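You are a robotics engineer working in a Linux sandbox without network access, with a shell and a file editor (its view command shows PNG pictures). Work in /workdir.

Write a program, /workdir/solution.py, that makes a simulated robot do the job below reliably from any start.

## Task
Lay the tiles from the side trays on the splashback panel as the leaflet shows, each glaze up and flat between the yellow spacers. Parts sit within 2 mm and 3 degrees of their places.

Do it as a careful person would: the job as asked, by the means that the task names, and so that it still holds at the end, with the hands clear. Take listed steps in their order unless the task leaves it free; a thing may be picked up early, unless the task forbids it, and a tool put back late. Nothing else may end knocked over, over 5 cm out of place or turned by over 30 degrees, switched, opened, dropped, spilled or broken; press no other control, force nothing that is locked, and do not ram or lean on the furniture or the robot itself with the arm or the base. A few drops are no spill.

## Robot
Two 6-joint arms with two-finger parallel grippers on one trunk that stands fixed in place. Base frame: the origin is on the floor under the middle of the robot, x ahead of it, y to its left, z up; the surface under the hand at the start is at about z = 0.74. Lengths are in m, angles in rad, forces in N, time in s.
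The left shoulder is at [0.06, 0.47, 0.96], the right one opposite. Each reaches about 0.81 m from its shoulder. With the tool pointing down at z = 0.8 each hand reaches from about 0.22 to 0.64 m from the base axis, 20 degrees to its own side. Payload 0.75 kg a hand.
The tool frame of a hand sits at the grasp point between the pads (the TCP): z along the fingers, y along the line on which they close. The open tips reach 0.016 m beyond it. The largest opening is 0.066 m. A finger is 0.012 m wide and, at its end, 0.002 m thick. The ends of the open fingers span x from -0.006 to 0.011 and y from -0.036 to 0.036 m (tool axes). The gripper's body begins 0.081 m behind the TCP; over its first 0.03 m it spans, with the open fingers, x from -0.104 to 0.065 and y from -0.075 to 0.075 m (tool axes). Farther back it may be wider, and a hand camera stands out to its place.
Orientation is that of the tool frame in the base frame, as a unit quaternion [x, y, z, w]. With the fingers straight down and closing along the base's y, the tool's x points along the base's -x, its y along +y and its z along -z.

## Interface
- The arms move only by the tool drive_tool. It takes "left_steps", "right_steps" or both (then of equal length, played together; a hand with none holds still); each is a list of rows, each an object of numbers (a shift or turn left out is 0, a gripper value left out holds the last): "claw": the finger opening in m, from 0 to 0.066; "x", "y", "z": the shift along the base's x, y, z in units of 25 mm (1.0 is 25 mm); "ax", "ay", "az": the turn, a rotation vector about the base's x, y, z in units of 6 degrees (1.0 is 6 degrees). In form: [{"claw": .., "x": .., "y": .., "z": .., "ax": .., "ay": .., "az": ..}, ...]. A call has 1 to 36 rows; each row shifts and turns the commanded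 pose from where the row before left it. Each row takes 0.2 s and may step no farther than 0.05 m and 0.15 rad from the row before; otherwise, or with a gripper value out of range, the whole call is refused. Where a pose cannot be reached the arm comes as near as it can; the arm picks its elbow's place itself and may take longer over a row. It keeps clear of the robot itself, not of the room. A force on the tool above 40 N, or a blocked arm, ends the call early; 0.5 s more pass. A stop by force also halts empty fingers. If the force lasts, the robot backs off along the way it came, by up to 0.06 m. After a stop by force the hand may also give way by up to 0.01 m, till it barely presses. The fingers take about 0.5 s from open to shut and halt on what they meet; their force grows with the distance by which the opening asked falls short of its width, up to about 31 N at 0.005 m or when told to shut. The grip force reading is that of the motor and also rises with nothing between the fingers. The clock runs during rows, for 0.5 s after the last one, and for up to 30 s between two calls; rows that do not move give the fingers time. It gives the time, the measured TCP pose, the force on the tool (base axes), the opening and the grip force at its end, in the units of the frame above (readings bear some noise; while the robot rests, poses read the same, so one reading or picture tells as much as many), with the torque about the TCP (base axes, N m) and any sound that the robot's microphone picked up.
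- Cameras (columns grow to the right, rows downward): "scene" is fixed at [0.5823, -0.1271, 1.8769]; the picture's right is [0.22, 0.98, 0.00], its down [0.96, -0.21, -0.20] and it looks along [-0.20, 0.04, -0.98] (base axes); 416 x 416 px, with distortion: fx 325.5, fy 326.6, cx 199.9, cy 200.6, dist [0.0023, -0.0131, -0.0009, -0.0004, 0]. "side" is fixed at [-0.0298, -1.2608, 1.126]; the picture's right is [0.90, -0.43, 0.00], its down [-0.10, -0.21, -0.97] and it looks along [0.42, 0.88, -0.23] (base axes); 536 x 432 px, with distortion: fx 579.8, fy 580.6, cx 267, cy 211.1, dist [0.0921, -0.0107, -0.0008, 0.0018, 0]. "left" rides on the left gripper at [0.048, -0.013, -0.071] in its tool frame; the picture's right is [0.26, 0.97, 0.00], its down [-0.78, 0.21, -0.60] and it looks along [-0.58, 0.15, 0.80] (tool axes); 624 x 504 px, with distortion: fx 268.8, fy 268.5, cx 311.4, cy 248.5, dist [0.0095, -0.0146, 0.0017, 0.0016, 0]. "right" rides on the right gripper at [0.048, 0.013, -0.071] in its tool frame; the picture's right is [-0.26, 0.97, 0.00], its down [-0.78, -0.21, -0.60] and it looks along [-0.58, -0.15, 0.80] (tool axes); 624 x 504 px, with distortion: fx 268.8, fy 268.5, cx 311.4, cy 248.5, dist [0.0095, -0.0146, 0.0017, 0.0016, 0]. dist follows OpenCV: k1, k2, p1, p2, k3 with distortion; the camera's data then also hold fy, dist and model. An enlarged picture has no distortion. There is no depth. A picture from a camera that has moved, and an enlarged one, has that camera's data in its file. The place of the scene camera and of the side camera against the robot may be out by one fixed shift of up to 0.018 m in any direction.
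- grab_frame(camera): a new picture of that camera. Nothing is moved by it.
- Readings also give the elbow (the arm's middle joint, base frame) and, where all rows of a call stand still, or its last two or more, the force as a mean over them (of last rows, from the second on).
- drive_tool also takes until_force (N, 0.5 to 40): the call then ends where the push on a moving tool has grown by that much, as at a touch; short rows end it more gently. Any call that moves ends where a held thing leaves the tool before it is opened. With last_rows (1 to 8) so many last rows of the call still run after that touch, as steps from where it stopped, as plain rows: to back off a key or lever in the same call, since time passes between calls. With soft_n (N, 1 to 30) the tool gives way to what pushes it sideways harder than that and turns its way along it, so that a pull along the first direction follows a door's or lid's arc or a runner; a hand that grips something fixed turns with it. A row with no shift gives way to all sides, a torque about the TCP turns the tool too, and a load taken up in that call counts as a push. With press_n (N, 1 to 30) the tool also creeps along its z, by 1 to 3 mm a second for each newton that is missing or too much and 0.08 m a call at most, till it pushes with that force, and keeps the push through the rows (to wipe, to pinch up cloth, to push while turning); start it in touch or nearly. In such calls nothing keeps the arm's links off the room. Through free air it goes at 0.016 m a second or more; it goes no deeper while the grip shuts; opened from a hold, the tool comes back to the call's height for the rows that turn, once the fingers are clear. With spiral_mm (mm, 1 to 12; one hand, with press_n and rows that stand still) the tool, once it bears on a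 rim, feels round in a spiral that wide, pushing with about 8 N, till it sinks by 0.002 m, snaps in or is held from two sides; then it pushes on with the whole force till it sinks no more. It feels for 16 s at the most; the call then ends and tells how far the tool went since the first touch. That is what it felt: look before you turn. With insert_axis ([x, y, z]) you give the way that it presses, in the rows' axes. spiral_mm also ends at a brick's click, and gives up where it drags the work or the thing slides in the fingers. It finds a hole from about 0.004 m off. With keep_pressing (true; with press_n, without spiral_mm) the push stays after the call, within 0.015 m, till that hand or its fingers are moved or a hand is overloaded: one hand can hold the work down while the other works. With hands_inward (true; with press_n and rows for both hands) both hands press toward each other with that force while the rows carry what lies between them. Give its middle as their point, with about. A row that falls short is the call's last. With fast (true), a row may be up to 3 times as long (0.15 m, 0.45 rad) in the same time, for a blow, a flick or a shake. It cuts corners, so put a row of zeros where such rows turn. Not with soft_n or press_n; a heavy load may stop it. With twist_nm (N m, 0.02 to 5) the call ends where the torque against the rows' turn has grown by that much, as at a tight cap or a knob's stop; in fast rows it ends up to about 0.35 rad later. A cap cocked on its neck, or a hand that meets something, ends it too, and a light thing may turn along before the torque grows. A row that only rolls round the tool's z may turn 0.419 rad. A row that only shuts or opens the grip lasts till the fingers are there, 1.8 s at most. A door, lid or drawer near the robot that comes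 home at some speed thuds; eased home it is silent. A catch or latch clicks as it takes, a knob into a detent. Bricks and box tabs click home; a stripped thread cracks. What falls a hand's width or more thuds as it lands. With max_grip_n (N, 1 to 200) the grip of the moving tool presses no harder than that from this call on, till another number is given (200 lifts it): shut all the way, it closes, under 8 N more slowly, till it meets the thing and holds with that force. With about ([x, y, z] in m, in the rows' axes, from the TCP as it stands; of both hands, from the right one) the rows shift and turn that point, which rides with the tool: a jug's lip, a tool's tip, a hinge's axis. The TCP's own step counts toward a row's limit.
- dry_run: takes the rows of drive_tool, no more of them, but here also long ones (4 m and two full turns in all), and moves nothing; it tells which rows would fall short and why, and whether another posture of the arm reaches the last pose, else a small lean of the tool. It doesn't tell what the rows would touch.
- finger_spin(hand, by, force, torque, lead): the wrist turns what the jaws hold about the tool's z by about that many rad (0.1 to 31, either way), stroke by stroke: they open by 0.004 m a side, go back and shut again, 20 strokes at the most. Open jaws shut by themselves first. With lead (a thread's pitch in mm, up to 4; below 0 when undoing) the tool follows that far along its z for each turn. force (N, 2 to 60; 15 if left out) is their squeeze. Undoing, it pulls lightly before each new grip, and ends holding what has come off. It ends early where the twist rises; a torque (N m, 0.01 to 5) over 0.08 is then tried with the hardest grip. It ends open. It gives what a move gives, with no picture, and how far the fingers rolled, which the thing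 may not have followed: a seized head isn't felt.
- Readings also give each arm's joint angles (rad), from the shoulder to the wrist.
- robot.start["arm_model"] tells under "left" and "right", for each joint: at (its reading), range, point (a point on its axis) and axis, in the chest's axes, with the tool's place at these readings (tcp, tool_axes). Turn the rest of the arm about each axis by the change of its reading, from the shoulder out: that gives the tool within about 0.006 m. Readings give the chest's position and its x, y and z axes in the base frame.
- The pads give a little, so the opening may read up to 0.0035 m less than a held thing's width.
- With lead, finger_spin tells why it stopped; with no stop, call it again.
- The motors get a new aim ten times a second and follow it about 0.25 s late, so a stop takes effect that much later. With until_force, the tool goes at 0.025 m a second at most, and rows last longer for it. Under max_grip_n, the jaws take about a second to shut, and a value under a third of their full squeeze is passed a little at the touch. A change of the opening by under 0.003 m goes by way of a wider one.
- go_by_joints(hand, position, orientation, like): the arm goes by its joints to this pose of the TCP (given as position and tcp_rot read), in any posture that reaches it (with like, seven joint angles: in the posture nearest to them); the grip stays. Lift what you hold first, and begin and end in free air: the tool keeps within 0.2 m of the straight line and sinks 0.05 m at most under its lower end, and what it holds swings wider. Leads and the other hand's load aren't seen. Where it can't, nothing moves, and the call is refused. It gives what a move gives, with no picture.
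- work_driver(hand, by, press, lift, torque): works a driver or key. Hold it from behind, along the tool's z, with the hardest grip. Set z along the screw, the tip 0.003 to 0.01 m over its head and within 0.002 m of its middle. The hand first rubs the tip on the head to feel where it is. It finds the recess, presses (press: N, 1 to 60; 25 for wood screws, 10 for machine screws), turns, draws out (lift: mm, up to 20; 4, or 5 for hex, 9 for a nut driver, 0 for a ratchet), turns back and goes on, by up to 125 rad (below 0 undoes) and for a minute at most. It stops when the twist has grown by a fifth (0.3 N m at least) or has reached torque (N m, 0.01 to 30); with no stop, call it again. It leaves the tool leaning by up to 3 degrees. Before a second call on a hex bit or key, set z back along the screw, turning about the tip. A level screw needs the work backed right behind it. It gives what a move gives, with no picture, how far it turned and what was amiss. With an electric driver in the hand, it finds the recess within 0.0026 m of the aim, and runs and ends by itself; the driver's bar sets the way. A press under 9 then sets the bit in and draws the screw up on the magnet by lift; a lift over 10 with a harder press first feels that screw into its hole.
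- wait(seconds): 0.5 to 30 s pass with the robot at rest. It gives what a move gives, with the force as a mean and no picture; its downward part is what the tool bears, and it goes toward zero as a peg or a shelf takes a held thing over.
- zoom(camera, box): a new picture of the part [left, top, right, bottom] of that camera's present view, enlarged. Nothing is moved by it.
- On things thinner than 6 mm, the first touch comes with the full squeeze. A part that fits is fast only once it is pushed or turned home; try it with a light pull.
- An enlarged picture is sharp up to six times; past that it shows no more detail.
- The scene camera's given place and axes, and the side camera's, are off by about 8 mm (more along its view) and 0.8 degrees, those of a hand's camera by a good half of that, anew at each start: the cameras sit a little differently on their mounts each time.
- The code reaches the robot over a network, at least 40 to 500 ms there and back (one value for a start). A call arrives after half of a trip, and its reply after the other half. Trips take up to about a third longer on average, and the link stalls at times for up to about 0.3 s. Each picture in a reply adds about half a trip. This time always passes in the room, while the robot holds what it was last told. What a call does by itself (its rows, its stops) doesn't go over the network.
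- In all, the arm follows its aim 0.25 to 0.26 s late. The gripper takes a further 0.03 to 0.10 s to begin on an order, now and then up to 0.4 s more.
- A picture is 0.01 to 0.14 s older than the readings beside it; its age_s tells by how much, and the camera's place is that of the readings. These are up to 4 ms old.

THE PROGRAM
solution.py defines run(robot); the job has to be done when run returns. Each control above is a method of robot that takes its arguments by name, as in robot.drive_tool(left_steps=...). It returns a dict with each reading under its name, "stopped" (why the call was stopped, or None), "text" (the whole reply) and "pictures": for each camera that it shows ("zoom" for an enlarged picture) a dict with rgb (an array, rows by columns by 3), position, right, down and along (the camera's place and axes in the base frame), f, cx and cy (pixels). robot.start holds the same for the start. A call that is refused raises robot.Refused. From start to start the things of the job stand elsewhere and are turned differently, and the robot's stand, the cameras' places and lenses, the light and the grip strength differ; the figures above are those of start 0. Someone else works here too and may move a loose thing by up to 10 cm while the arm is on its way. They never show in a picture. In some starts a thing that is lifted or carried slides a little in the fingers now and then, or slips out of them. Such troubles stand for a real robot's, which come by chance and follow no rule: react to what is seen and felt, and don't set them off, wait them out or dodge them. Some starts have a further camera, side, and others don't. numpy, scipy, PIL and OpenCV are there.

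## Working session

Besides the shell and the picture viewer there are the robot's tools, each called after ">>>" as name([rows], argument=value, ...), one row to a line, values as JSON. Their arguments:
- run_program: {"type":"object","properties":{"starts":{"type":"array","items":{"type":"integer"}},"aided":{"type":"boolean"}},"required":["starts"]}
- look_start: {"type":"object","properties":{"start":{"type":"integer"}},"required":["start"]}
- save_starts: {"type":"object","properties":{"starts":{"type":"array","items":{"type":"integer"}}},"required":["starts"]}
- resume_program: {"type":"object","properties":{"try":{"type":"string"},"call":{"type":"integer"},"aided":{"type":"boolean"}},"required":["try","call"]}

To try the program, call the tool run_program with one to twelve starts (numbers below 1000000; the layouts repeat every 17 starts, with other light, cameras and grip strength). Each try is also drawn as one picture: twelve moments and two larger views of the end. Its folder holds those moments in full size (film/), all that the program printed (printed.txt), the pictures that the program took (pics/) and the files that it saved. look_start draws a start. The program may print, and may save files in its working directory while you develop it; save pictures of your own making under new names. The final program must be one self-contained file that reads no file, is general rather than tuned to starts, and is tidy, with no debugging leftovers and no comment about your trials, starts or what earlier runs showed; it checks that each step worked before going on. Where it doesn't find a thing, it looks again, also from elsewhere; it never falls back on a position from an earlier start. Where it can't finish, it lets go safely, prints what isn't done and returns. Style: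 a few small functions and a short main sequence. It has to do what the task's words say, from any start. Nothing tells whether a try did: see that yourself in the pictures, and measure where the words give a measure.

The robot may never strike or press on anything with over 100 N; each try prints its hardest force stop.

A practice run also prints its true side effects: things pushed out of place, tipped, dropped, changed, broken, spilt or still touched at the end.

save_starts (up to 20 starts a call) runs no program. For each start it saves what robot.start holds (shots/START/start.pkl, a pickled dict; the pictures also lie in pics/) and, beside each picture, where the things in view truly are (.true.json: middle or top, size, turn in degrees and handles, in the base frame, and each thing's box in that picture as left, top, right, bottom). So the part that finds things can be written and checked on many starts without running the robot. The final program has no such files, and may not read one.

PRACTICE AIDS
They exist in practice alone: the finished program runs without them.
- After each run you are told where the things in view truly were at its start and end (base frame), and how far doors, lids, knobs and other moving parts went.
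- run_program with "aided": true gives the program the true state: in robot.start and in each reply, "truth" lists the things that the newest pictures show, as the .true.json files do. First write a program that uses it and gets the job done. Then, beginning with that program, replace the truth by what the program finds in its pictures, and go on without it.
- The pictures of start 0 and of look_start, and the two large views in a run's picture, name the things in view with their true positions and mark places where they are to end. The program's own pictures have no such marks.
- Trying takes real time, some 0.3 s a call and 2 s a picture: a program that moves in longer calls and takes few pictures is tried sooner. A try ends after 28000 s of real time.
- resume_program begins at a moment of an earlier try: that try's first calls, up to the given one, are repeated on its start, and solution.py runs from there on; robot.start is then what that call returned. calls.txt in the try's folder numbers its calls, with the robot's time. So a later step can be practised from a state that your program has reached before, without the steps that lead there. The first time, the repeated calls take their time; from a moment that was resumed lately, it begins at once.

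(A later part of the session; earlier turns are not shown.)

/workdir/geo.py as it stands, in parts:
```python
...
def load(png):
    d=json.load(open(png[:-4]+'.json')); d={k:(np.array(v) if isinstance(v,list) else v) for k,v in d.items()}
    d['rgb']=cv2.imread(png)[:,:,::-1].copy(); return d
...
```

View /workdir/v/a.png

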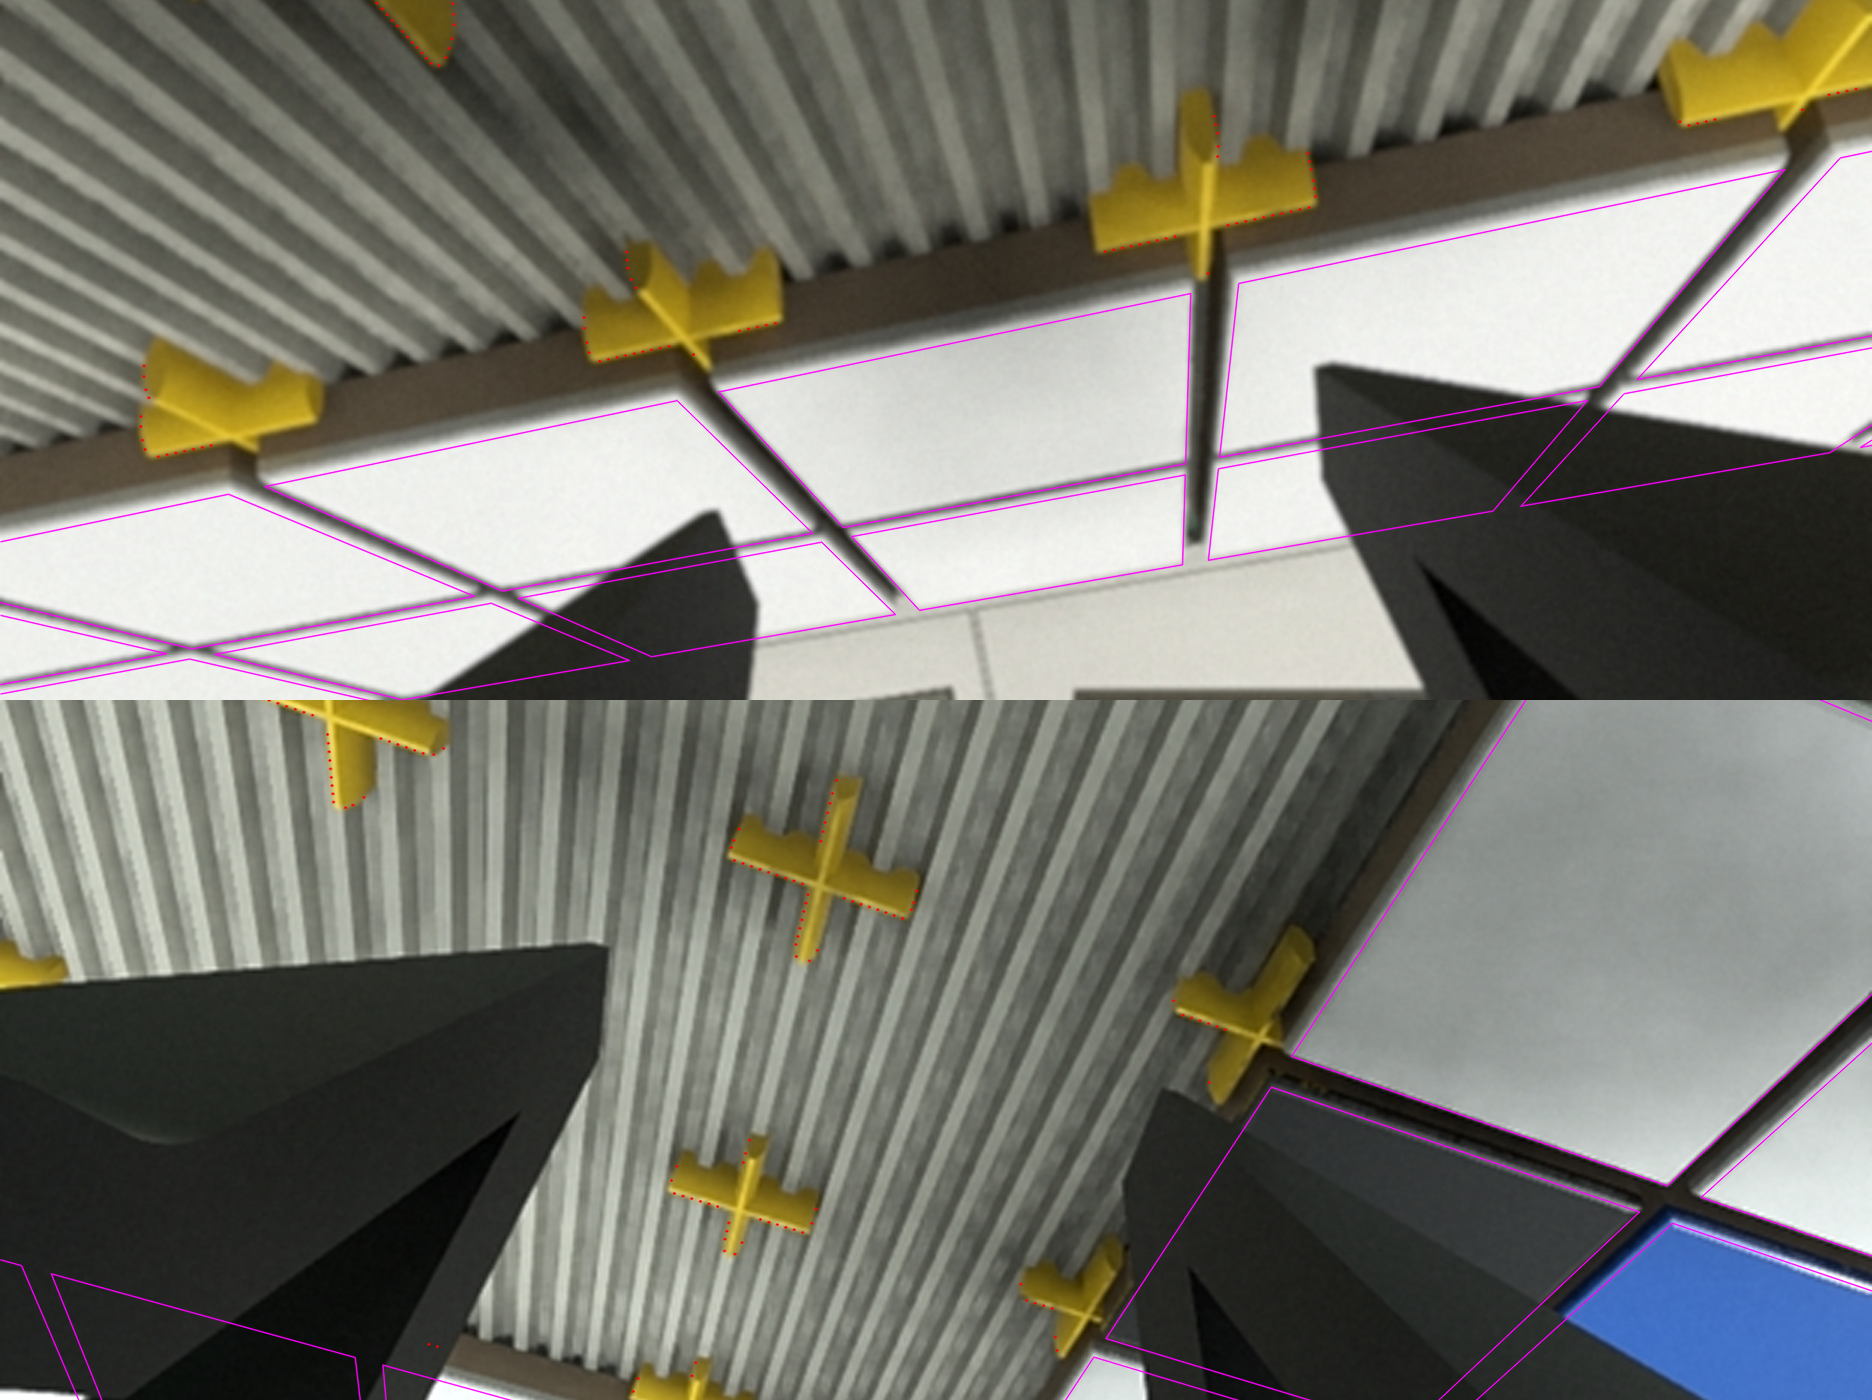

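```bash
cd /workdir && ls -la . src && cat src/a_base.py src/b_view.py src/c_panel.py
```

```text
.:
total 295176
drwxr-xr-x  8 agent agent      4096 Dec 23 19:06 .
drwxr-xr-x 22 root  root       4096 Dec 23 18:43 ..
-rw-r--r--  1 agent agent       975 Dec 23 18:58 a.py
-rw-r--r--  1 agent agent      1389 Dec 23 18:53 e1.py
-rw-r--r--  1 agent agent      1755 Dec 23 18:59 e2.py
-rw-r--r--  1 agent agent      3122 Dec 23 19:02 fing.py
-rw-r--r--  1 agent agent 151064267 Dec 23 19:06 fits.pkl
-rw-r--r--  1 agent agent 151099166 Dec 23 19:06 fits2.pkl
-rw-r--r--  1 agent agent       994 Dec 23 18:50 geo.py
-rw-r--r--  1 agent agent       597 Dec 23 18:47 m.py
-rw-r--r--  1 agent agent       690 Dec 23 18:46 mont.py
-rw-r--r--  1 agent agent      1504 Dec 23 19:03 mounts.pkl
drwxr-xr-x  2 agent agent      4096 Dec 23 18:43 pics
drwxr-xr-x  9 agent agent      4096 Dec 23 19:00 runs
drwxr-xr-x 19 agent agent      4096 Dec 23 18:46 shots
-rw-r--r--  1 agent agent      4470 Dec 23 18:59 solution.py
drwxr-xr-x  2 agent agent      4096 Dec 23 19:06 src
drwxr-xr-x  3 agent agent      4096 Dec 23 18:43 start0
-rw-r--r--  1 agent agent      1521 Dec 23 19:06 t_geo.py
-rw-r--r--  1 agent agent       176 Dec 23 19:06 t_geo2.py
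-rw-r--r--  1 agent agent      1185 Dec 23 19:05 t_panel.py
-rw-r--r--  1 agent agent       609 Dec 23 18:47 tr.py
drwxr-xr-x  2 agent agent      4096 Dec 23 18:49 v
-rw-r--r--  1 agent agent      2715 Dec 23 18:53 x0.py

src:
total 28
drwxr-xr-x 2 agent agent 4096 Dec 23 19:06 .
drwxr-xr-x 8 agent agent 4096 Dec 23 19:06 ..
-rw-r--r-- 1 agent agent 1404 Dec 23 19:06 a_base.py
-rw-r--r-- 1 agent agent 5068 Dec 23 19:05 b_view.py
-rw-r--r-- 1 agent agent 5867 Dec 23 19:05 c_panel.py
"""Lays the tiles of the two side trays on the splashback panel, row by row as the leaflet shows."""
import itertools

import cv2
import numpy as np
from scipy.spatial.transform import Rotation

MM = 0.001
DEG = np.pi / 180
TABLE_Z, TRAY_Z, BED_Z = 0.740, 0.744, 0.758
HALF, THICK, BEVEL, GLAZE = 24 * MM, 10 * MM, 0.7 * MM, 2 * MM
PITCH = 51.0 * MM
# A spacer's bar: half length, half width, half width of its ridge, height of shoulder and ridge.
BAR = np.array([9.0, 1.4, 0.35, 2.5, 5.0]) * MM
TIP_Z = 16 * MM
SPACERS = np.array([[i * PITCH, j * PITCH, 0] for i in range(4) for j in range(7)])


# ---------------------------------------------------------------- poses

def rot(v):
    return cv2.Rodrigues(np.asarray(v, float))[0]


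def rvec(R):
    return Rotation.from_matrix(R).as_rotvec()


def pose(p=(0, 0, 0), R=np.eye(3)):
    T = np.eye(4)
    T[:3, :3], T[:3, 3] = R, p
    return T


def flat(x, y, z, yaw=0.0):
    return pose((x, y, z), rot([0, 0, yaw]))


def inv(T):
    return pose(-T[:3, :3].T @ T[:3, 3], T[:3, :3].T)


def apply(T, X):
    return np.asarray(X) @ T[:3, :3].T + T[:3, 3]


def twist(T):
    return np.r_[T[:3, 3], rvec(T[:3, :3])]


def untwist(v):
    return pose(v[:3], rot(v[3:]))


def raised(T, dz):
    return pose((0, 0, dz)) @ T


def yaw_of(T):
    return np.arctan2(T[1, 0] - T[0, 1], T[0, 0] + T[1, 1])


def norm(v):
    return np.linalg.norm(v, axis=-1)


# ---------------------------------------------------------------- pictures

class View:
    """A picture with its lens; T is the camera's place as given with it."""

    def __init__(self, pic):
        self.rgb = pic["rgb"].astype(np.float32)
        self.size = np.array(self.rgb.shape[1::-1])
        self.f = np.array([pic["f"], pic.get("fy", pic["f"])])
        self.c = np.array([pic["cx"], pic["cy"]])
        self.dist = pic.get("dist")
        u, _, vt = np.linalg.svd(np.c_[pic["right"], pic["down"], pic["along"]])
        self.T = pose(pic["position"], u @ vt)
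        self.yellow = (self.rgb[..., 0] + self.rgb[..., 1]) / 2 - self.rgb[..., 2]
        self.hidden = np.zeros(self.rgb.shape[:2], np.float32)

    def px(self, T, X):
        """Pixels of the points X of a thing whose pose in the camera's frame is T."""
        C = apply(T, X)
        p = C[..., :2] / np.maximum(C[..., 2:], 2 * MM)
        if self.dist is not None:
            k1, k2, p1, p2, k3 = self.dist
            x, y = np.clip(p[..., 0], -2, 2), np.clip(p[..., 1], -2, 2)
            r = np.minimum(x * x + y * y, 2.5)
            p = p * (1 + r * (k1 + r * (k2 + r * k3)))[..., None] + np.stack(
                [2 * p1 * x * y + p2 * (r + 2 * x * x), p1 * (r + 2 * y * y) + 2 * p2 * x * y], -1)
        return p * self.f + self.c

    def on_plane(self, T, uv, z):
        """Where the rays of these pixels meet the level z of a thing at T."""
        C = inv(T)
        ray = np.c_[(uv - self.c) / self.f, np.ones(len(uv))] @ C[:3, :3].T
        return C[:3, 3] + ray * ((z - C[2, 3]) / np.minimum(ray[:, 2], -0.02))[:, None]

    def sees(self, uv, margin=3):
        inside = ((uv > margin) & (uv < self.size - 1 - margin)).all(-1)
        return inside & (sample(self.hidden, uv) < 0.01)

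    def yellow_mask(self):
        grey = np.percentile(self.yellow, 30)
        red, green = self.rgb[..., 0], self.rgb[..., 1]
        return (self.yellow - grey > 25 + 0.22 * green) & (red > 0.85 * green) & (red < 1.5 * green)


def sample(img, uv):
    """The picture's values at pixels uv of any shape."""
    pts = np.clip(uv, -1e4, 1e4).reshape(-1, 2).astype(np.float32)
    count = len(pts)
    pts = np.pad(pts, ((0, 1024 - count % 1024), (0, 0))).reshape(-1, 1024, 2)
    out = cv2.remap(img, pts, None, cv2.INTER_LINEAR, borderMode=cv2.BORDER_REPLICATE)
    return out.reshape((-1,) + img.shape[2:])[:count].reshape(uv.shape[:-1] + img.shape[2:])


def depth_inside(poly, uv):
    """How far the pixels lie inside a convex polygon (below 0 outside)."""
    d = np.roll(poly, -1, 0) - poly
    n = np.c_[-d[:, 1], d[:, 0]] / np.maximum(norm(d), 1e-9)[:, None]
    return ((uv[:, None] - poly) * n).sum(-1).min(1)


def hull_of(uv):
    return cv2.convexHull(uv.astype(np.float32), returnPoints=False)[:, 0]


def edge_points(view, T, segments, spacing):
    """Points along 3D segments, their segment numbers, and the picture's normals there."""
    segments = np.asarray(segments).reshape(-1, 2, 3)
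    ends = view.px(T, segments)
    d = ends[:, 1] - ends[:, 0]
    count = np.minimum(norm(d) // spacing, 60).astype(int)
    k = np.repeat(np.arange(len(segments)), count)
    t = (np.arange(len(k)) - np.repeat(np.cumsum(count) - count, count) + 0.7) / (count[k] + 0.4)
    X = segments[k, 0] + t[:, None] * (segments[k, 1] - segments[k, 0])
    return X, k, np.c_[d[k, 1], -d[k, 0]] / np.maximum(norm(d[k]), 1e-9)[:, None]


def slopes(img, uv, n, reach, along=1.5):
    """Offsets along the normals, and the picture's slope at each of them."""
    s = np.arange(-reach - 1.5, reach + 1.6, 0.5)
    pts = uv[:, None] + s[:, None] * n[:, None]
    side = along * np.c_[-n[:, 1], n[:, 0]][:, None]
    profile = (sample(img, pts) + sample(img, pts + side) + sample(img, pts - side)) / 3
    return s[2:-2], profile[:, 4:] - profile[:, :-4]


def peaks(s, strength):
    """Offset and height of the best peak in each row, with a preference for the nearer."""
    mid = strength[:, 1:-1]
    top = (mid >= strength[:, :-2]) & (mid > strength[:, 2:])
    i = (mid * top * (1 - 0.5 * (s[1:-1] / s[-1]) ** 2)).argmax(1)
    row = np.arange(len(i))
    a, b, c = (strength[row, i + k] for k in range(3))
    shift = 0.25 * (a - c) / np.minimum(a - 2 * b + c, -1e-6)
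    return s[i + 1] + np.clip(shift, -0.25, 0.25), b * top[row, i]


def align(view, T, X, n, goal, weight, scale, prior, sigma):
    """Shifts the pose till the points X fall on their goals, measured along n; returns pose and misses."""
    for _ in range(5):
        uv = view.px(T, X)
        miss = ((goal - uv) * n).sum(1)
        J = np.stack([((view.px(T @ untwist(e), X) - uv) * n).sum(1) / 1e-5 for e in np.eye(6) * 1e-5], 1)
        w = weight / (1 + (miss / scale) ** 2) ** 2 / (2 * max(scale, 1.0)) ** 2
        H = (J.T * w) @ J + np.diag(1 / sigma ** 2)
        T = T @ untwist(np.linalg.solve(H, J.T @ (w * miss) + twist(inv(T) @ prior) / sigma ** 2))
    return T, ((goal - view.px(T, X)) * n).sum(1)


def spread(shift, turn):
    return np.r_[np.ones(3) * shift * MM, np.ones(3) * turn * DEG]


# ---------------------------------------------------------------- the panel

def cell_pose(cell):
    """A laid tile's place in the panel's frame; rows count from the near edge, columns from the right."""
    return pose(((cell[0] + 0.5) * PITCH, (cell[1] + 0.5) * PITCH, 0))


def spacer_bars():
    length, width, ridge, shoulder, height = BAR
    bar = np.array([[a * length, b * w, z] for w, z in ((width, 0), (width, shoulder), (ridge, height))
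                    for a in (-1, 1) for b in (-1, 1)])
    return bar, bar[:, [1, 0, 2]]


def behind_tiles(T, X, tiles, margin=0.8 * MM):
    """Which of the points X a tile hides from the camera; T and the tiles' poses share a frame."""
    hidden = np.zeros(len(X), bool)
    low, high = np.array([-HALF, -HALF, 0]) - margin, np.array([HALF, HALF, THICK]) + margin
    for tile in tiles:
        P, eye = apply(inv(tile), X), inv(T @ tile)[:3, 3]
        d = eye - P
        d[abs(d) < 1e-9] = 1e-9
        a, b = (low - P) / d, (high - P) / d
        enter, leave = np.minimum(a, b).max(1), np.maximum(a, b).min(1)
        hidden |= (leave > np.maximum(enter, 0)) & (enter < 1)
    return hidden


def spacer_outline(view, T, tiles, origin):
    """Visible points on the spacers' outlines, with normals and spacer numbers."""
    parts = [(np.zeros((0, 3)), np.zeros((0, 2)), np.zeros(0, int))]
    centres = view.px(T, SPACERS - origin)
    near = (apply(T, SPACERS - origin)[:, 2] > 0.025) & (abs(centres - view.size / 2) < view.size / 2 + 30).all(1)
    for number in np.flatnonzero(near):
        bars = [bar + SPACERS[number] - origin for bar in spacer_bars()]
        uvs = [view.px(T, bar) for bar in bars]
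        hulls = [hull_of(uv) for uv in uvs]
        for a, b in ((0, 1), (1, 0)):
            pairs = [(i, j) for i, j in zip(hulls[a], np.roll(hulls[a], -1)) if max(i, j) > 3]
            X, _, n = edge_points(view, T, bars[a][np.array(pairs)], 3.0)
            keep = depth_inside(uvs[b][hulls[b]], view.px(T, X)) < -2.5
            parts.append((X[keep], n[keep], np.full(keep.sum(), number)))
    X, n, number = (np.concatenate(part) for part in zip(*parts))
    keep = view.sees(view.px(T, X)) & ~behind_tiles(T, X, [pose(-origin) @ tile for tile in tiles])
    return X[keep], n[keep], number[keep]


def fit_panel(view, T, tiles, origin, reaches=(8, 4, 2.5, 2)):
    """Refines the panel's pose in the camera's frame; returns it, the share of edges found and the spacers used."""
    T = prior = T @ pose(origin)
    for reach in reaches:
        X, n, number = spacer_outline(view, T, tiles, origin)
        if len(X) < 12:
            return T @ pose(-origin), 0.0, 0
        uv = view.px(T, X)
        s, slope = slopes(view.yellow, uv, n, reach, 1.0)
        offset, height = peaks(s, -slope)
        weight = np.clip((height - 12) / 25, 0, 1)
        T, miss = align(view, T, X, n, uv + offset[:, None] * n, weight, max(reach / 2.5, 0.7), prior, spread(10, 2))
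    good = (abs(miss) < 0.8) & (weight > 0.2)
    view.last = X + origin, n, uv + offset[:, None] * n, weight, miss
    return T @ pose(-origin), good.mean(), int((np.bincount(number[good], minlength=1) >= 5).sum())


def yellow_blobs(view, T):
    """Middles of the spacer-sized yellow patches, in the frame of a level thing at T."""
    mask = cv2.morphologyEx(view.yellow_mask().astype(np.uint8), cv2.MORPH_CLOSE, np.ones((3, 3)))
    _, _, stats, middles = cv2.connectedComponentsWithStats(mask)
    X = view.on_plane(T, middles[1:], 3 * MM)
    extent = stats[1:, 2:4].max(1) * apply(T, X)[:, 2] / view.f[0]
    keep = (extent > 7 * MM) & (extent < 40 * MM) & (stats[1:, 4] >= 6)
    return X[keep], middles[1:][keep]


def find_panel(view):
    """The panel's pose in the base frame, from the spacers in a picture of the scene camera; or None."""
    blobs = yellow_blobs(view, inv(view.T) @ pose((0, 0, BED_Z)))[0] @ [1, 1j, 0]
    steps = (blobs[:, None] - blobs).ravel()
    steps = steps[abs(abs(steps) - PITCH) < 5 * MM]
    if len(steps) < 20:
        return None
    grid = SPACERS @ [1, 1j, 0]
    turned = grid * np.exp(1j * np.angle((steps ** 4).sum()) / 4)
    origins = (blobs[:, None] - turned).ravel()
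    gaps = abs(origins[:, None, None] + turned[:, None] - blobs)
    best = gaps[np.minimum(gaps.min(2), 12 * MM).sum(1).argmin()]
    found = best.min(1) < 8 * MM
    rows, columns = found.reshape(4, 7).sum(1), found.reshape(4, 7).sum(0)
    if found.sum() < 16 or min(rows[0], rows[-1]) < 2 or min(columns[0], columns[-1]) < 1:
        return None
    a, b = grid[found], blobs[best.argmin(1)[found]]
    yaw = np.angle(((b - b.mean()) * np.conj(a - a.mean())).sum())
    origin = b.mean() - a.mean() * np.exp(1j * yaw)
    return flat(origin.real, origin.imag, BED_Z, yaw)


def match_spacers(view, T, tiles, origin, limit):
    """Coarse pose of the panel: the shift, up to limit, and then the pose that put the spacers on yellow patches."""
    blobs, uv = yellow_blobs(view, T)
    tops = SPACERS + [0, 0, 3 * MM]
    shown = view.sees(view.px(T, tops), 5) & ~behind_tiles(T, tops + [0, 0, 2 * MM], tiles, 0)
    shifts = (blobs[:, None] - tops[shown]).reshape(-1, 3)
    shifts = shifts[norm(shifts) < limit]
    if not len(shifts):
        return T
    gaps = norm(blobs[:, None] - tops - shifts[:, None, None]).min(2)
    cost = np.minimum(gaps, 18 * MM).sum(1) + 0.2 * norm(shifts)
    T = prior = T @ pose(shifts[cost.argmin()] + origin)
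    for gate in (16 * MM, 10 * MM, 7 * MM):
        gaps = norm(view.on_plane(T, uv, 3 * MM)[:, None] - (tops - origin))
        keep = gaps.min(1) < gate
        X = np.repeat(tops[gaps.argmin(1)[keep]] - origin, 2, 0)
        n = np.tile(np.eye(2), (keep.sum(), 1))
        scale = 0.4 * gate * view.f[0] / norm(T[:3, 3])
        T, _ = align(view, T, X, n, np.repeat(uv[keep], 2, 0), 40.0, scale, prior, spread(10, 3))
    return T @ pose(-origin)
```

```bash
cd /workdir && cat x0.py e2.py fing.py geo.py
```

```text
import numpy as np, cv2, pickle, time
from scipy.spatial.transform import Rotation as Rot
np.set_printoptions(precision=4,suppress=True,linewidth=200)
def rot(v): return Rot.from_rotvec(v).as_matrix()
def rvec(R): return Rot.from_matrix(R).as_rotvec()
def pose(R,p):
    T=np.eye(4); T[:3,:3]=R; T[:3,3]=p; return T
def tool(yaw,lean):
    return rot([0,0,yaw])@np.diag([-1.,1,-1])@rot([0,-lean,0])
class Arm:
    def __init__(s,robot,side):
        s.robot,s.side=robot,side; s.read(robot.start); s.cmd=s.T.copy(); s.log=[]
        m=robot.start['arm_model'][side]; k=[0,1,3,4,5,6]
        s.q0=np.array(m['at'])[k]; s.pt=np.array(m['point'])[k]+robot.start['chest position']; s.ax=np.array(m['axis'])[k]
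        s.ax/=np.linalg.norm(s.ax,axis=1)[:,None]
        s.T0=pose(Rot.from_matrix(np.array(m['tool_axes']).T).as_matrix(),np.array(m['tcp'])+robot.start['chest position'])
    def read(s,r):
        s.r=r; s.T=pose(Rot.from_quat(r[s.side+'_tcp_rot']).as_matrix(),r[s.side+'_position']); s.q=np.array(r[s.side+'_joint angles'])[[0,1,3,4,5,6]]
        s.F=np.array(r[s.side+'_force']); s.w=r[s.side+'_width']
    def fk(s,q):
        T=np.eye(4);J=[]
        for a,p,d in zip(s.ax,s.pt,q-s.q0):
            J.append((T[:3,:3]@a,T[:3,:3]@p+T[:3,3]))
            R=rot(a*d); T=T@pose(R,p-R@p)
        T=T@s.T0
        return T,np.array([np.r_[np.cross(a,T[:3,3]-p),a] for a,p in J]).T
    def ik(s,T,q=None):
        q=s.q.copy() if q is None else q.copy()
        for i in range(30):
            A,J=s.fk(q); e=np.r_[T[:3,3]-A[:3,3],rvec(T[:3,:3]@A[:3,:3].T)]
            q+=np.clip(np.linalg.solve(J.T@J+1e-8*np.eye(6),J.T@e),-.3,.3)
        return q
    def go(s,Ts,claw=None,step=0.03,hold=0,**k):
        rows=[]
        for T in (Ts if isinstance(Ts,list) else [Ts]):
            d=T[:3,3]-s.cmd[:3,3]; w=rvec(T[:3,:3]@s.cmd[:3,:3].T)
            n=int(max(1,np.ceil(np.linalg.norm(d)/step),np.ceil(np.linalg.norm(w)/.14)))
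            row=dict(zip(['x','y','z','ax','ay','az'],map(float,np.r_[d/n/.025,np.degrees(w/n)/6])))
            if claw is not None: row['claw']=claw
            rows+=[row]*n; s.cmd=T.copy()
        rows+=[{}]*hold
        for i in range(0,len(rows),36):
            r=s.robot.drive_tool(**{s.side+'_steps':rows[i:i+36]},**k); s.read(r)
            if r['stopped']: print('STOP',r['stopped'])
        s.log.append(dict(cmd=s.cmd.copy(),T=s.T,q=s.q,qc=s.ik(s.cmd),F=s.F,clock=r['clock'],w=s.w))
        return r
PICS=[]
def snap(robot,cam,box=None,**extra):
    r=robot.grab_frame(camera=cam) if box is None else robot.zoom(camera=cam,box=box)
    p=r['pictures'][cam if box is None else 'zoom']; p.update(extra); p['cam']=cam; p['truth']=r.get('truth'); PICS.append(p); return p
def px(p,X):
    c=np.asarray(X)-p['position']; return np.array([p['cx']+p['f']*c@p['right']/(c@p['along']),p['cy']+p['f']*c@p['down']/(c@p['along'])])
def szoom(robot,X,rad,tag):
    p=robot.start['pictures']['scene']; u=px(p,X); r=p['f']*rad/(p['position'][2]-X[2])
    u=np.clip(u,r,416-r)
    snap(robot,'scene',[int(u[0]-r),int(u[1]-r),int(u[0]+r),int(u[1]+r)],tag=tag)
def run(robot):
    t0=time.time()
    R=Arm(robot,'right'); L=Arm(robot,'left')
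    d=np.radians
    R.go(pose(tool(d(-45),0),[0.22,-0.74,1.0]),step=.045); L.go(pose(tool(d(45),0),[0.22,0.74,1.0]),step=.045)
    snap(robot,'scene',tag='all')
    szoom(robot,[0.53,-0.02,0.76],.27,'panel'); szoom(robot,[0.53,-0.43,0.75],.27,'rtray'); szoom(robot,[0.48,0.37,0.75],.22,'ltray'); szoom(robot,[0.8,0.0,0.85],.22,'leaf')
    for A,sg in ((R,-1),(L,1)):
        def s(tag,box=None): snap(robot,A.side,box,tag=tag,T=A.T,w=A.w,q=A.q)
        A.go(pose(tool(0,0),[0.46,sg*0.40,0.90]),step=.045,hold=2); s('trayhigh')
        A.go(pose(tool(0,0),[0.46,sg*0.40,0.81]),hold=2); s('traylow',[104,50,520,386])
        A.go([pose(tool(0,0),[0.40,sg*0.30,0.88]),pose(tool(0,0),[0.27,sg*0.1,0.86]),pose(tool(0,0),[0.27,sg*0.1,0.83])],hold=2)
        for w in [0.066,0.048,0.02]:
            A.go(A.cmd,claw=w,hold=4); s('fing',[156,90,468,342])
        A.go(pose(tool(0,d(15)),[0.47,sg*0.05,0.90]),claw=0.048,hold=2); s('panelhigh')
        A.go(pose(tool(0,d(15)),[0.47,sg*0.05,0.81]),hold=2); s('panel15',[104,50,520,386])
        A.go(pose(tool(0,d(42)),[0.55,sg*0.02,0.815]),hold=2); s('panel42',[104,50,520,386])
        A.go([pose(tool(0,0),[0.4,sg*0.2,0.95]),pose(tool(d(45*sg),0),[0.22,sg*0.74,1.0])],step=.045)
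    print('time',time.time()-t0)
    pickle.dump(PICS,open('log.pkl','wb'))
exec(open('x0.py').read())
from geo import *
from scipy.optimize import least_squares
from scipy.spatial import cKDTree
import glob
data=[];mounts=[]
for f in sorted(glob.glob('runs/005_*/log.pkl')):
    P=pickle.load(open(f,'rb'))
    for h in['left','right']:
        ps=[p for p in P if p['tag']=='fing' and p['cam']==h]
        mounts.append(np.mean([np.linalg.inv(p['T'])@camT(p) for p in ps],0))
        for p in ps:
            im=p['rgb'].astype(np.float32); g=im[:385,:,1]
            g=cv2.resize(g,None,fx=4,fy=4,interpolation=cv2.INTER_CUBIC)
            bg=cv2.dilate(g,np.ones((41,41))); lo=cv2.erode(g,np.ones((41,41)))
            m=((g<(bg+lo)/2)&(bg-lo>40)|(bg<60)).astype(np.uint8)
            n,l,st,_=cv2.connectedComponentsWithStats(m)
            for k in 1+np.argsort(-st[1:,4])[:2]:
                c=max(cv2.findContours((l==k).astype(np.uint8),0,1)[0],key=len)[:,0]
                c=(c+.5)/4-.5
                tip=c[np.argmin(c[:,1])]; sg=1 if tip[0]>335+(25 if h=='left' else 0)-30 else -1
                c=c[(np.linalg.norm(c-tip,axis=1)<170)&(c[:,0]>3)&(c[:,0]<620)&(c[:,1]<375)][::6]
                data.append([len(mounts)-1,p,tip,c])
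            a,b=data[-2:]; s=1 if a[2][0]>b[2][0] else -1; a.append(s); b.append(-s)
def model(m,w,sg):
    xa,xb,t,e,al,be,al2,ga=m; z=.016; y=w/2+e
    X=np.array([[xa+al*.04,y+t+be*.04,z-.04],[xa,y+t,z],[xa,y,z],[xb,y,z],[xb-al2*.05,y+ga*.05,z-.05]]); X[:,1]*=sg; return X
def sd(c,U):
    a,b=U[:-1],U[1:]; d=b-a; t=np.clip(((c[:,None]-a)*d).sum(-1)/(d*d).sum(-1),0,1)
    v=c[:,None]-a-t[...,None]*d; n=np.linalg.norm(v,axis=-1); k=n.argmin(1); i=np.arange(len(c))
    return n[i,k]*np.sign(v[i,k,0]*d[k,1]-v[i,k,1]*d[k,0])
def cam(x,k):
    M=mounts[k].copy(); v=x[8+6*k:14+6*k]; M[:3,3]+=v[:3]; M[:3,:3]=rot(v[3:])@M[:3,:3]; return M
def res(x,tips=False):
    r=[]
    for k,p,tip,c,sg in data:
        U=proj(p,model(x[:8],p['w'],sg),cam(x,k))
        r.append(U[2]-tip if tips else sd(c,U)*.3)
    r.append((x[8:].reshape(-1,6)/np.array([.004]*3+[.008]*3)).ravel()*.5)
    if tips: r.append((x[:8]-x0[:8])*1e4)
    return np.concatenate(r)
x0=np.r_[.006,-.003,.002,0,.25,.45,.25,0,np.zeros(6*len(mounts))]
sc=np.r_[[.001]*4,[.05]*4,([.001]*3+[.01]*3)*len(mounts)]
x=least_squares(res,x0,args=(True,),x_scale=sc).x
s=least_squares(res,x,x_scale=sc,loss='soft_l1',f_scale=.2,max_nfev=40); x=s.x
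print(np.round(x[:8],5)); print(np.round(x[8:].reshape(-1,6)*[1e3,1e3,1e3,57,57,57],2)); print(np.median(abs(s.fun))/.3,np.percentile(abs(s.fun),95)/.3)
print(mounts[0],mounts[1],[d[1]['w'] for d in data[:6]])
ims=[]
for k,p,tip,c,sg in data[:12]:
    im=cv2.resize(p['rgb'][:,:,::-1],None,fx=2,fy=2); im=cv2.convertScaleAbs(im,alpha=2)
    U=(proj(p,model(x[:8],p['w'],sg),cam(x,k))+.5)*2-.5
    cv2.polylines(im,[(U*16).astype(np.int32)],False,(0,0,255),1,cv2.LINE_AA,4)
    im=np.pad(im,((200,200),(200,200),(0,0))); u=(tip*2).astype(int)+200; ims.append(im[u[1]-40:u[1]+260,u[0]-150:u[0]+150])
cv2.imwrite('v/a.png',np.vstack([np.hstack(ims[:6]),np.hstack(ims[6:])]))
pickle.dump([cam(x,k) for k in range(len(mounts))],open('mounts.pkl','wb'))
import numpy as np, cv2, pickle, json
def load(png):
    d=json.load(open(png[:-4]+'.json')); d={k:(np.array(v) if isinstance(v,list) else v) for k,v in d.items()}
    d['rgb']=cv2.imread(png)[:,:,::-1].copy(); return d
def camT(p):
    T=np.eye(4); R=np.c_[p['right'],p['down'],p['along']]; u,_,vt=np.linalg.svd(R); T[:3,:3]=u@vt; T[:3,3]=p['position']; return T
def proj(p,X,T=None):
    T=camT(p) if T is None else T
    c=(np.asarray(X,float)-T[:3,3])@T[:3,:3]
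    x=c[...,0]/c[...,2]; y=c[...,1]/c[...,2]
    if 'dist' in p:
        k1,k2,p1,p2,k3=p['dist']; r=x*x+y*y; g=1+r*(k1+r*(k2+r*k3))
        x,y=x*g+2*p1*x*y+p2*(r+2*x*x), y*g+p1*(r+2*y*y)+2*p2*x*y
    return np.stack([p['f']*x+p['cx'],p.get('fy',p['f'])*y+p['cy']],-1)
def top(p,z,x0,x1,y0,y1,res,T=None):
    xs=np.arange(x1,x0,-res); ys=np.arange(y1,y0,-res)
    X=np.stack(np.broadcast_arrays(xs[:,None],ys[None],z),-1)
    uv=proj(p,X,T).astype(np.float32)
    return cv2.remap(p['rgb'],uv[...,0],uv[...,1],cv2.INTER_CUBIC)
```

View /workdir/start0/pics/000_scene.png

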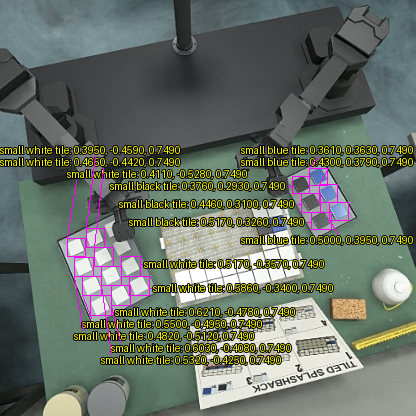

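```bash
cd /workdir && cat t_panel.py t_geo.py m.py && rm fits.pkl fits2.pkl && python3 -c "
import pickle,cv2,numpy as np
P=pickle.load(open('runs/005_start0/log.pkl','rb'))
print([(p['tag'],p['cam'],p['rgb'].shape) for p in P])
ims=[cv2.resize(p['rgb'][:,:,::-1],(624,504)) for p in P if p['tag'] in('trayhigh','traylow','panel15','panel42','panelhigh') and p['cam']=='right']
ims.append(cv2.resize([p for p in P if p['tag']=='leaf'][0]['rgb'][:,:,::-1],(624,504)))
cv2.imwrite('v/a.png',np.vstack([np.hstack(ims[:3]),np.hstack(ims[3:6])]))
"; cat shots/0/pics/*scene*.true.json | head -c 1500; ls shots/0 shots/0/pics
```

```text
import glob,pickle,time
for f in ['a_base','b_view','c_panel']: exec(open(f'src/{f}.py').read())
np.set_printoptions(precision=2,suppress=True,linewidth=200)
mounts=pickle.load(open('mounts.pkl','rb'))
LAID=[cell_pose((r,c)) for r in range(5) for c in range(8) if r>2 or c>5]
def hide(v):
    v.hidden=cv2.dilate(cv2.morphologyEx((v.rgb.max(2)<45).astype(np.float32),cv2.MORPH_OPEN,np.ones((9,9))),np.ones((9,9)))
fits=[]
for k,f in enumerate(sorted(glob.glob('runs/005_*/log.pkl'))):
    P=pickle.load(open(f,'rb'))
    v=View([p for p in P if p['tag']=='panel'][0]); W=find_panel(v); print(f,twist(W)*[1e3,1e3,1e3,57,57,57])
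    for p in P:
        if p['cam']=='scene' or not p['tag'].startswith('panel'): continue
        v=View(p); hide(v); M=mounts[2*k+(p['cam']=='right')]
        T=inv(p['T']@M)@W; o=apply(inv(W),p['T'][:3,3])*[1,1,0]
        t0=time.time()
        T=match_spacers(v,T,LAID,o,.04); T,q,n=fit_panel(v,T,LAID,o)
        true=W@inv(T)@inv(M)
        print(' ',p['cam'],p['tag'],'%.2f'%q,n,(true[:3,3]-p['T'][:3,3])*1e3,rvec(true[:3,:3]@p['T'][:3,:3].T)*57,'%.2fs'%(time.time()-t0))
        fits.append((v,T,o,q,p['tag']))
pickle.dump(fits,open('fits.pkl','wb'))
import glob,pickle,time
for f in ['a_base','b_view','c_panel']: exec(open(f'src/{f}.py').read())
np.set_printoptions(precision=3,suppress=True,linewidth=200)
from scipy.optimize import minimize
LAID=[cell_pose((r,c)) for r in range(5) for c in range(8) if r>2 or c>5]
fits=[f for f in pickle.load(open('fits.pkl','rb')) if f[4]!='panelhigh' and f[3]>.55]
def cost(x):
    BAR[:4]=x*MM; c=[]
    for v,T,o,q,t in fits:
        T,q,n=fit_panel(v,T,LAID,o,(4,2.5,2)); X,n,g,w,m=v.last; c.append(np.where(w>.3,np.minimum(m**2,1),1))
    return np.concatenate(c).mean()
x0=np.array([9.5,1.3,.35,2.5])
s=minimize(cost,x0,method='Nelder-Mead',options=dict(maxfev=130,initial_simplex=np.r_[[x0],x0+np.diag([.3,.2,.15,.6])])); print(s.x,s.fun,cost(x0)); cost(s.x)
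out=[];ims=[]
for v,T,o,q,t in pickle.load(open('fits.pkl','rb')):
    T,q,n=fit_panel(v,T,LAID,o); out.append((v,T,o,q,t)); print(t,'%.2f'%q,end='; ')
pickle.dump(out,open('fits2.pkl','wb'))
for i in (2,4):
    v,T,o,q,t=out[i]; S=3; im=cv2.resize(v.rgb[:,:,::-1].astype(np.uint8),None,fx=S,fy=S,interpolation=cv2.INTER_CUBIC)
    for u in v.px(T,v.last[0]): cv2.circle(im,tuple((((u+.5)*S-.5)*16).astype(int)),12,(0,0,255),-1,cv2.LINE_AA,4)
    for L in LAID:
        U=v.px(T@L,np.array([[-1,-1,0],[-1,1,0],[1,1,0],[1,-1,0]])*(HALF-BEVEL)+[0,0,THICK])
        if abs(U).max()<2000: cv2.polylines(im,[(((U+.5)*S-.5)*16).astype(np.int32)],True,(255,0,255),1,cv2.LINE_AA,4)
    ims.append(im[250:950] if i==2 else im[300:1000])
cv2.imwrite('v/a.png',np.vstack(ims))
import cv2,numpy as np,sys
# usage: m.py out cols width files...
out,cols,w=sys.argv[1],int(sys.argv[2]),int(sys.argv[3]); ims=[]
for f in sys.argv[4:]:
    im=cv2.imread(f); im=cv2.resize(im,(w,int(im.shape[0]*w/im.shape[1])),interpolation=cv2.INTER_AREA if w<im.shape[1] else cv2.INTER_CUBIC)
    cv2.putText(im,f.split('/')[-1][:-4],(3,14),0,.5,(0,0,255),1); ims.append(im)
h=max(i.shape[0] for i in ims)
ims=[np.pad(i,((0,h-i.shape[0]),(0,0),(0,0))) for i in ims]
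while len(ims)%cols: ims.append(ims[0]*0)
cv2.imwrite(out,np.vstack([np.hstack(ims[i:i+cols]) for i in range(0,len(ims),cols)]))
[('all', 'scene', (416, 416, 3)), ('panel', 'scene', (416, 416, 3)), ('rtray', 'scene', (416, 416, 3)), ('ltray', 'scene', (416, 416, 3)), ('leaf', 'scene', (416, 416, 3)), ('trayhigh', 'right', (504, 624, 3)), ('traylow', 'right', (503, 624, 3)), ('fing', 'right', (503, 624, 3)), ('fing', 'right', (503, 624, 3)), ('fing', 'right', (503, 624, 3)), ('panelhigh', 'right', (504, 624, 3)), ('panel15', 'right', (503, 624, 3)), ('panel42', 'right', (503, 624, 3)), ('trayhigh', 'left', (504, 624, 3)), ('traylow', 'left', (503, 624, 3)), ('fing', 'left', (503, 624, 3)), ('fing', 'left', (503, 624, 3)), ('fing', 'left', (503, 624, 3)), ('panelhigh', 'left', (504, 624, 3)), ('panel15', 'left', (503, 624, 3)), ('panel42', 'left', (503, 624, 3))]
{"time_s": 0.0, "things": [{"name": "small black tile", "centre": [0.517, 0.326, 0.749], "size": [0.048, 0.048, 0.01], "yaw": -76.0, "tilt": 0, "foot_top_z": [0.744, 0.754], "box": [311, 212, 331, 229]}, {"name": "small black tile", "centre": [0.446, 0.31, 0.749], "size": [0.048, 0.048, 0.01], "yaw": -77.0, "tilt": 0, "foot_top_z": [0.744, 0.754], "box": [301, 193, 320, 212]}, {"name": "small black tile", "centre": [0.376, 0.293, 0.749], "size": [0.048, 0.048, 0.01], "yaw": -77.0, "tilt": 0, "foot_top_z": [0.744, 0.754], "box": [292, 176, 309, 193]}, {"name": "small blue tile", "centre": [0.5, 0.395, 0.749], "size": [0.048, 0.048, 0.01], "yaw": -80.0, "tilt": 0, "foot_top_z": [0.744, 0.754], "box": [329, 202, 348, 220]}, {"name": "small blue tile", "centre": [0.43, 0.379, 0.749], "size": [0.048, 0.048, 0.01], "yaw": -78.0, "tilt": 0, "foot_top_z": [0.744, 0.754], "box": [319, 184, 337, 202]}, {"name": "small blue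 tile", "centre": [0.361, 0.363, 0.749], "size": [0.048, 0.048, 0.01], "yaw": -76.0, "tilt": 0, "foot_top_z": [0.744, 0.754], "box": [309, 168, 327, 185]}, {"name": "small white tile", "centre": [0.621, -0.478, 0.749], "size": [0.048, 0.048, 0.01], "yaw": -77.0, "tilt": 0, "foot_top_z": [0.744, 0.754], "box": [90, 295, 111, 315]}, {"name": "small white tile", "centre": [0.55, -0.495, 0.749], "size": [0.048, 0.048, 0.01], "yaw": -77.0, "tilt": 0, "foot_top_z": [0.744, 0.754], "box": [82, 276, 101, 295]}, {"name": "small white tile", "centre": [0.482, -0.512, 0.749], "sshots/0:
pics
start.pkl

shots/0/pics:
000_left.json
000_left.png
000_left.true.json
000_right.json
000_right.png
000_right.true.json
000_scene.json
000_scene.png
000_scene.true.json
000_side.json
000_side.png
000_side.true.json
```

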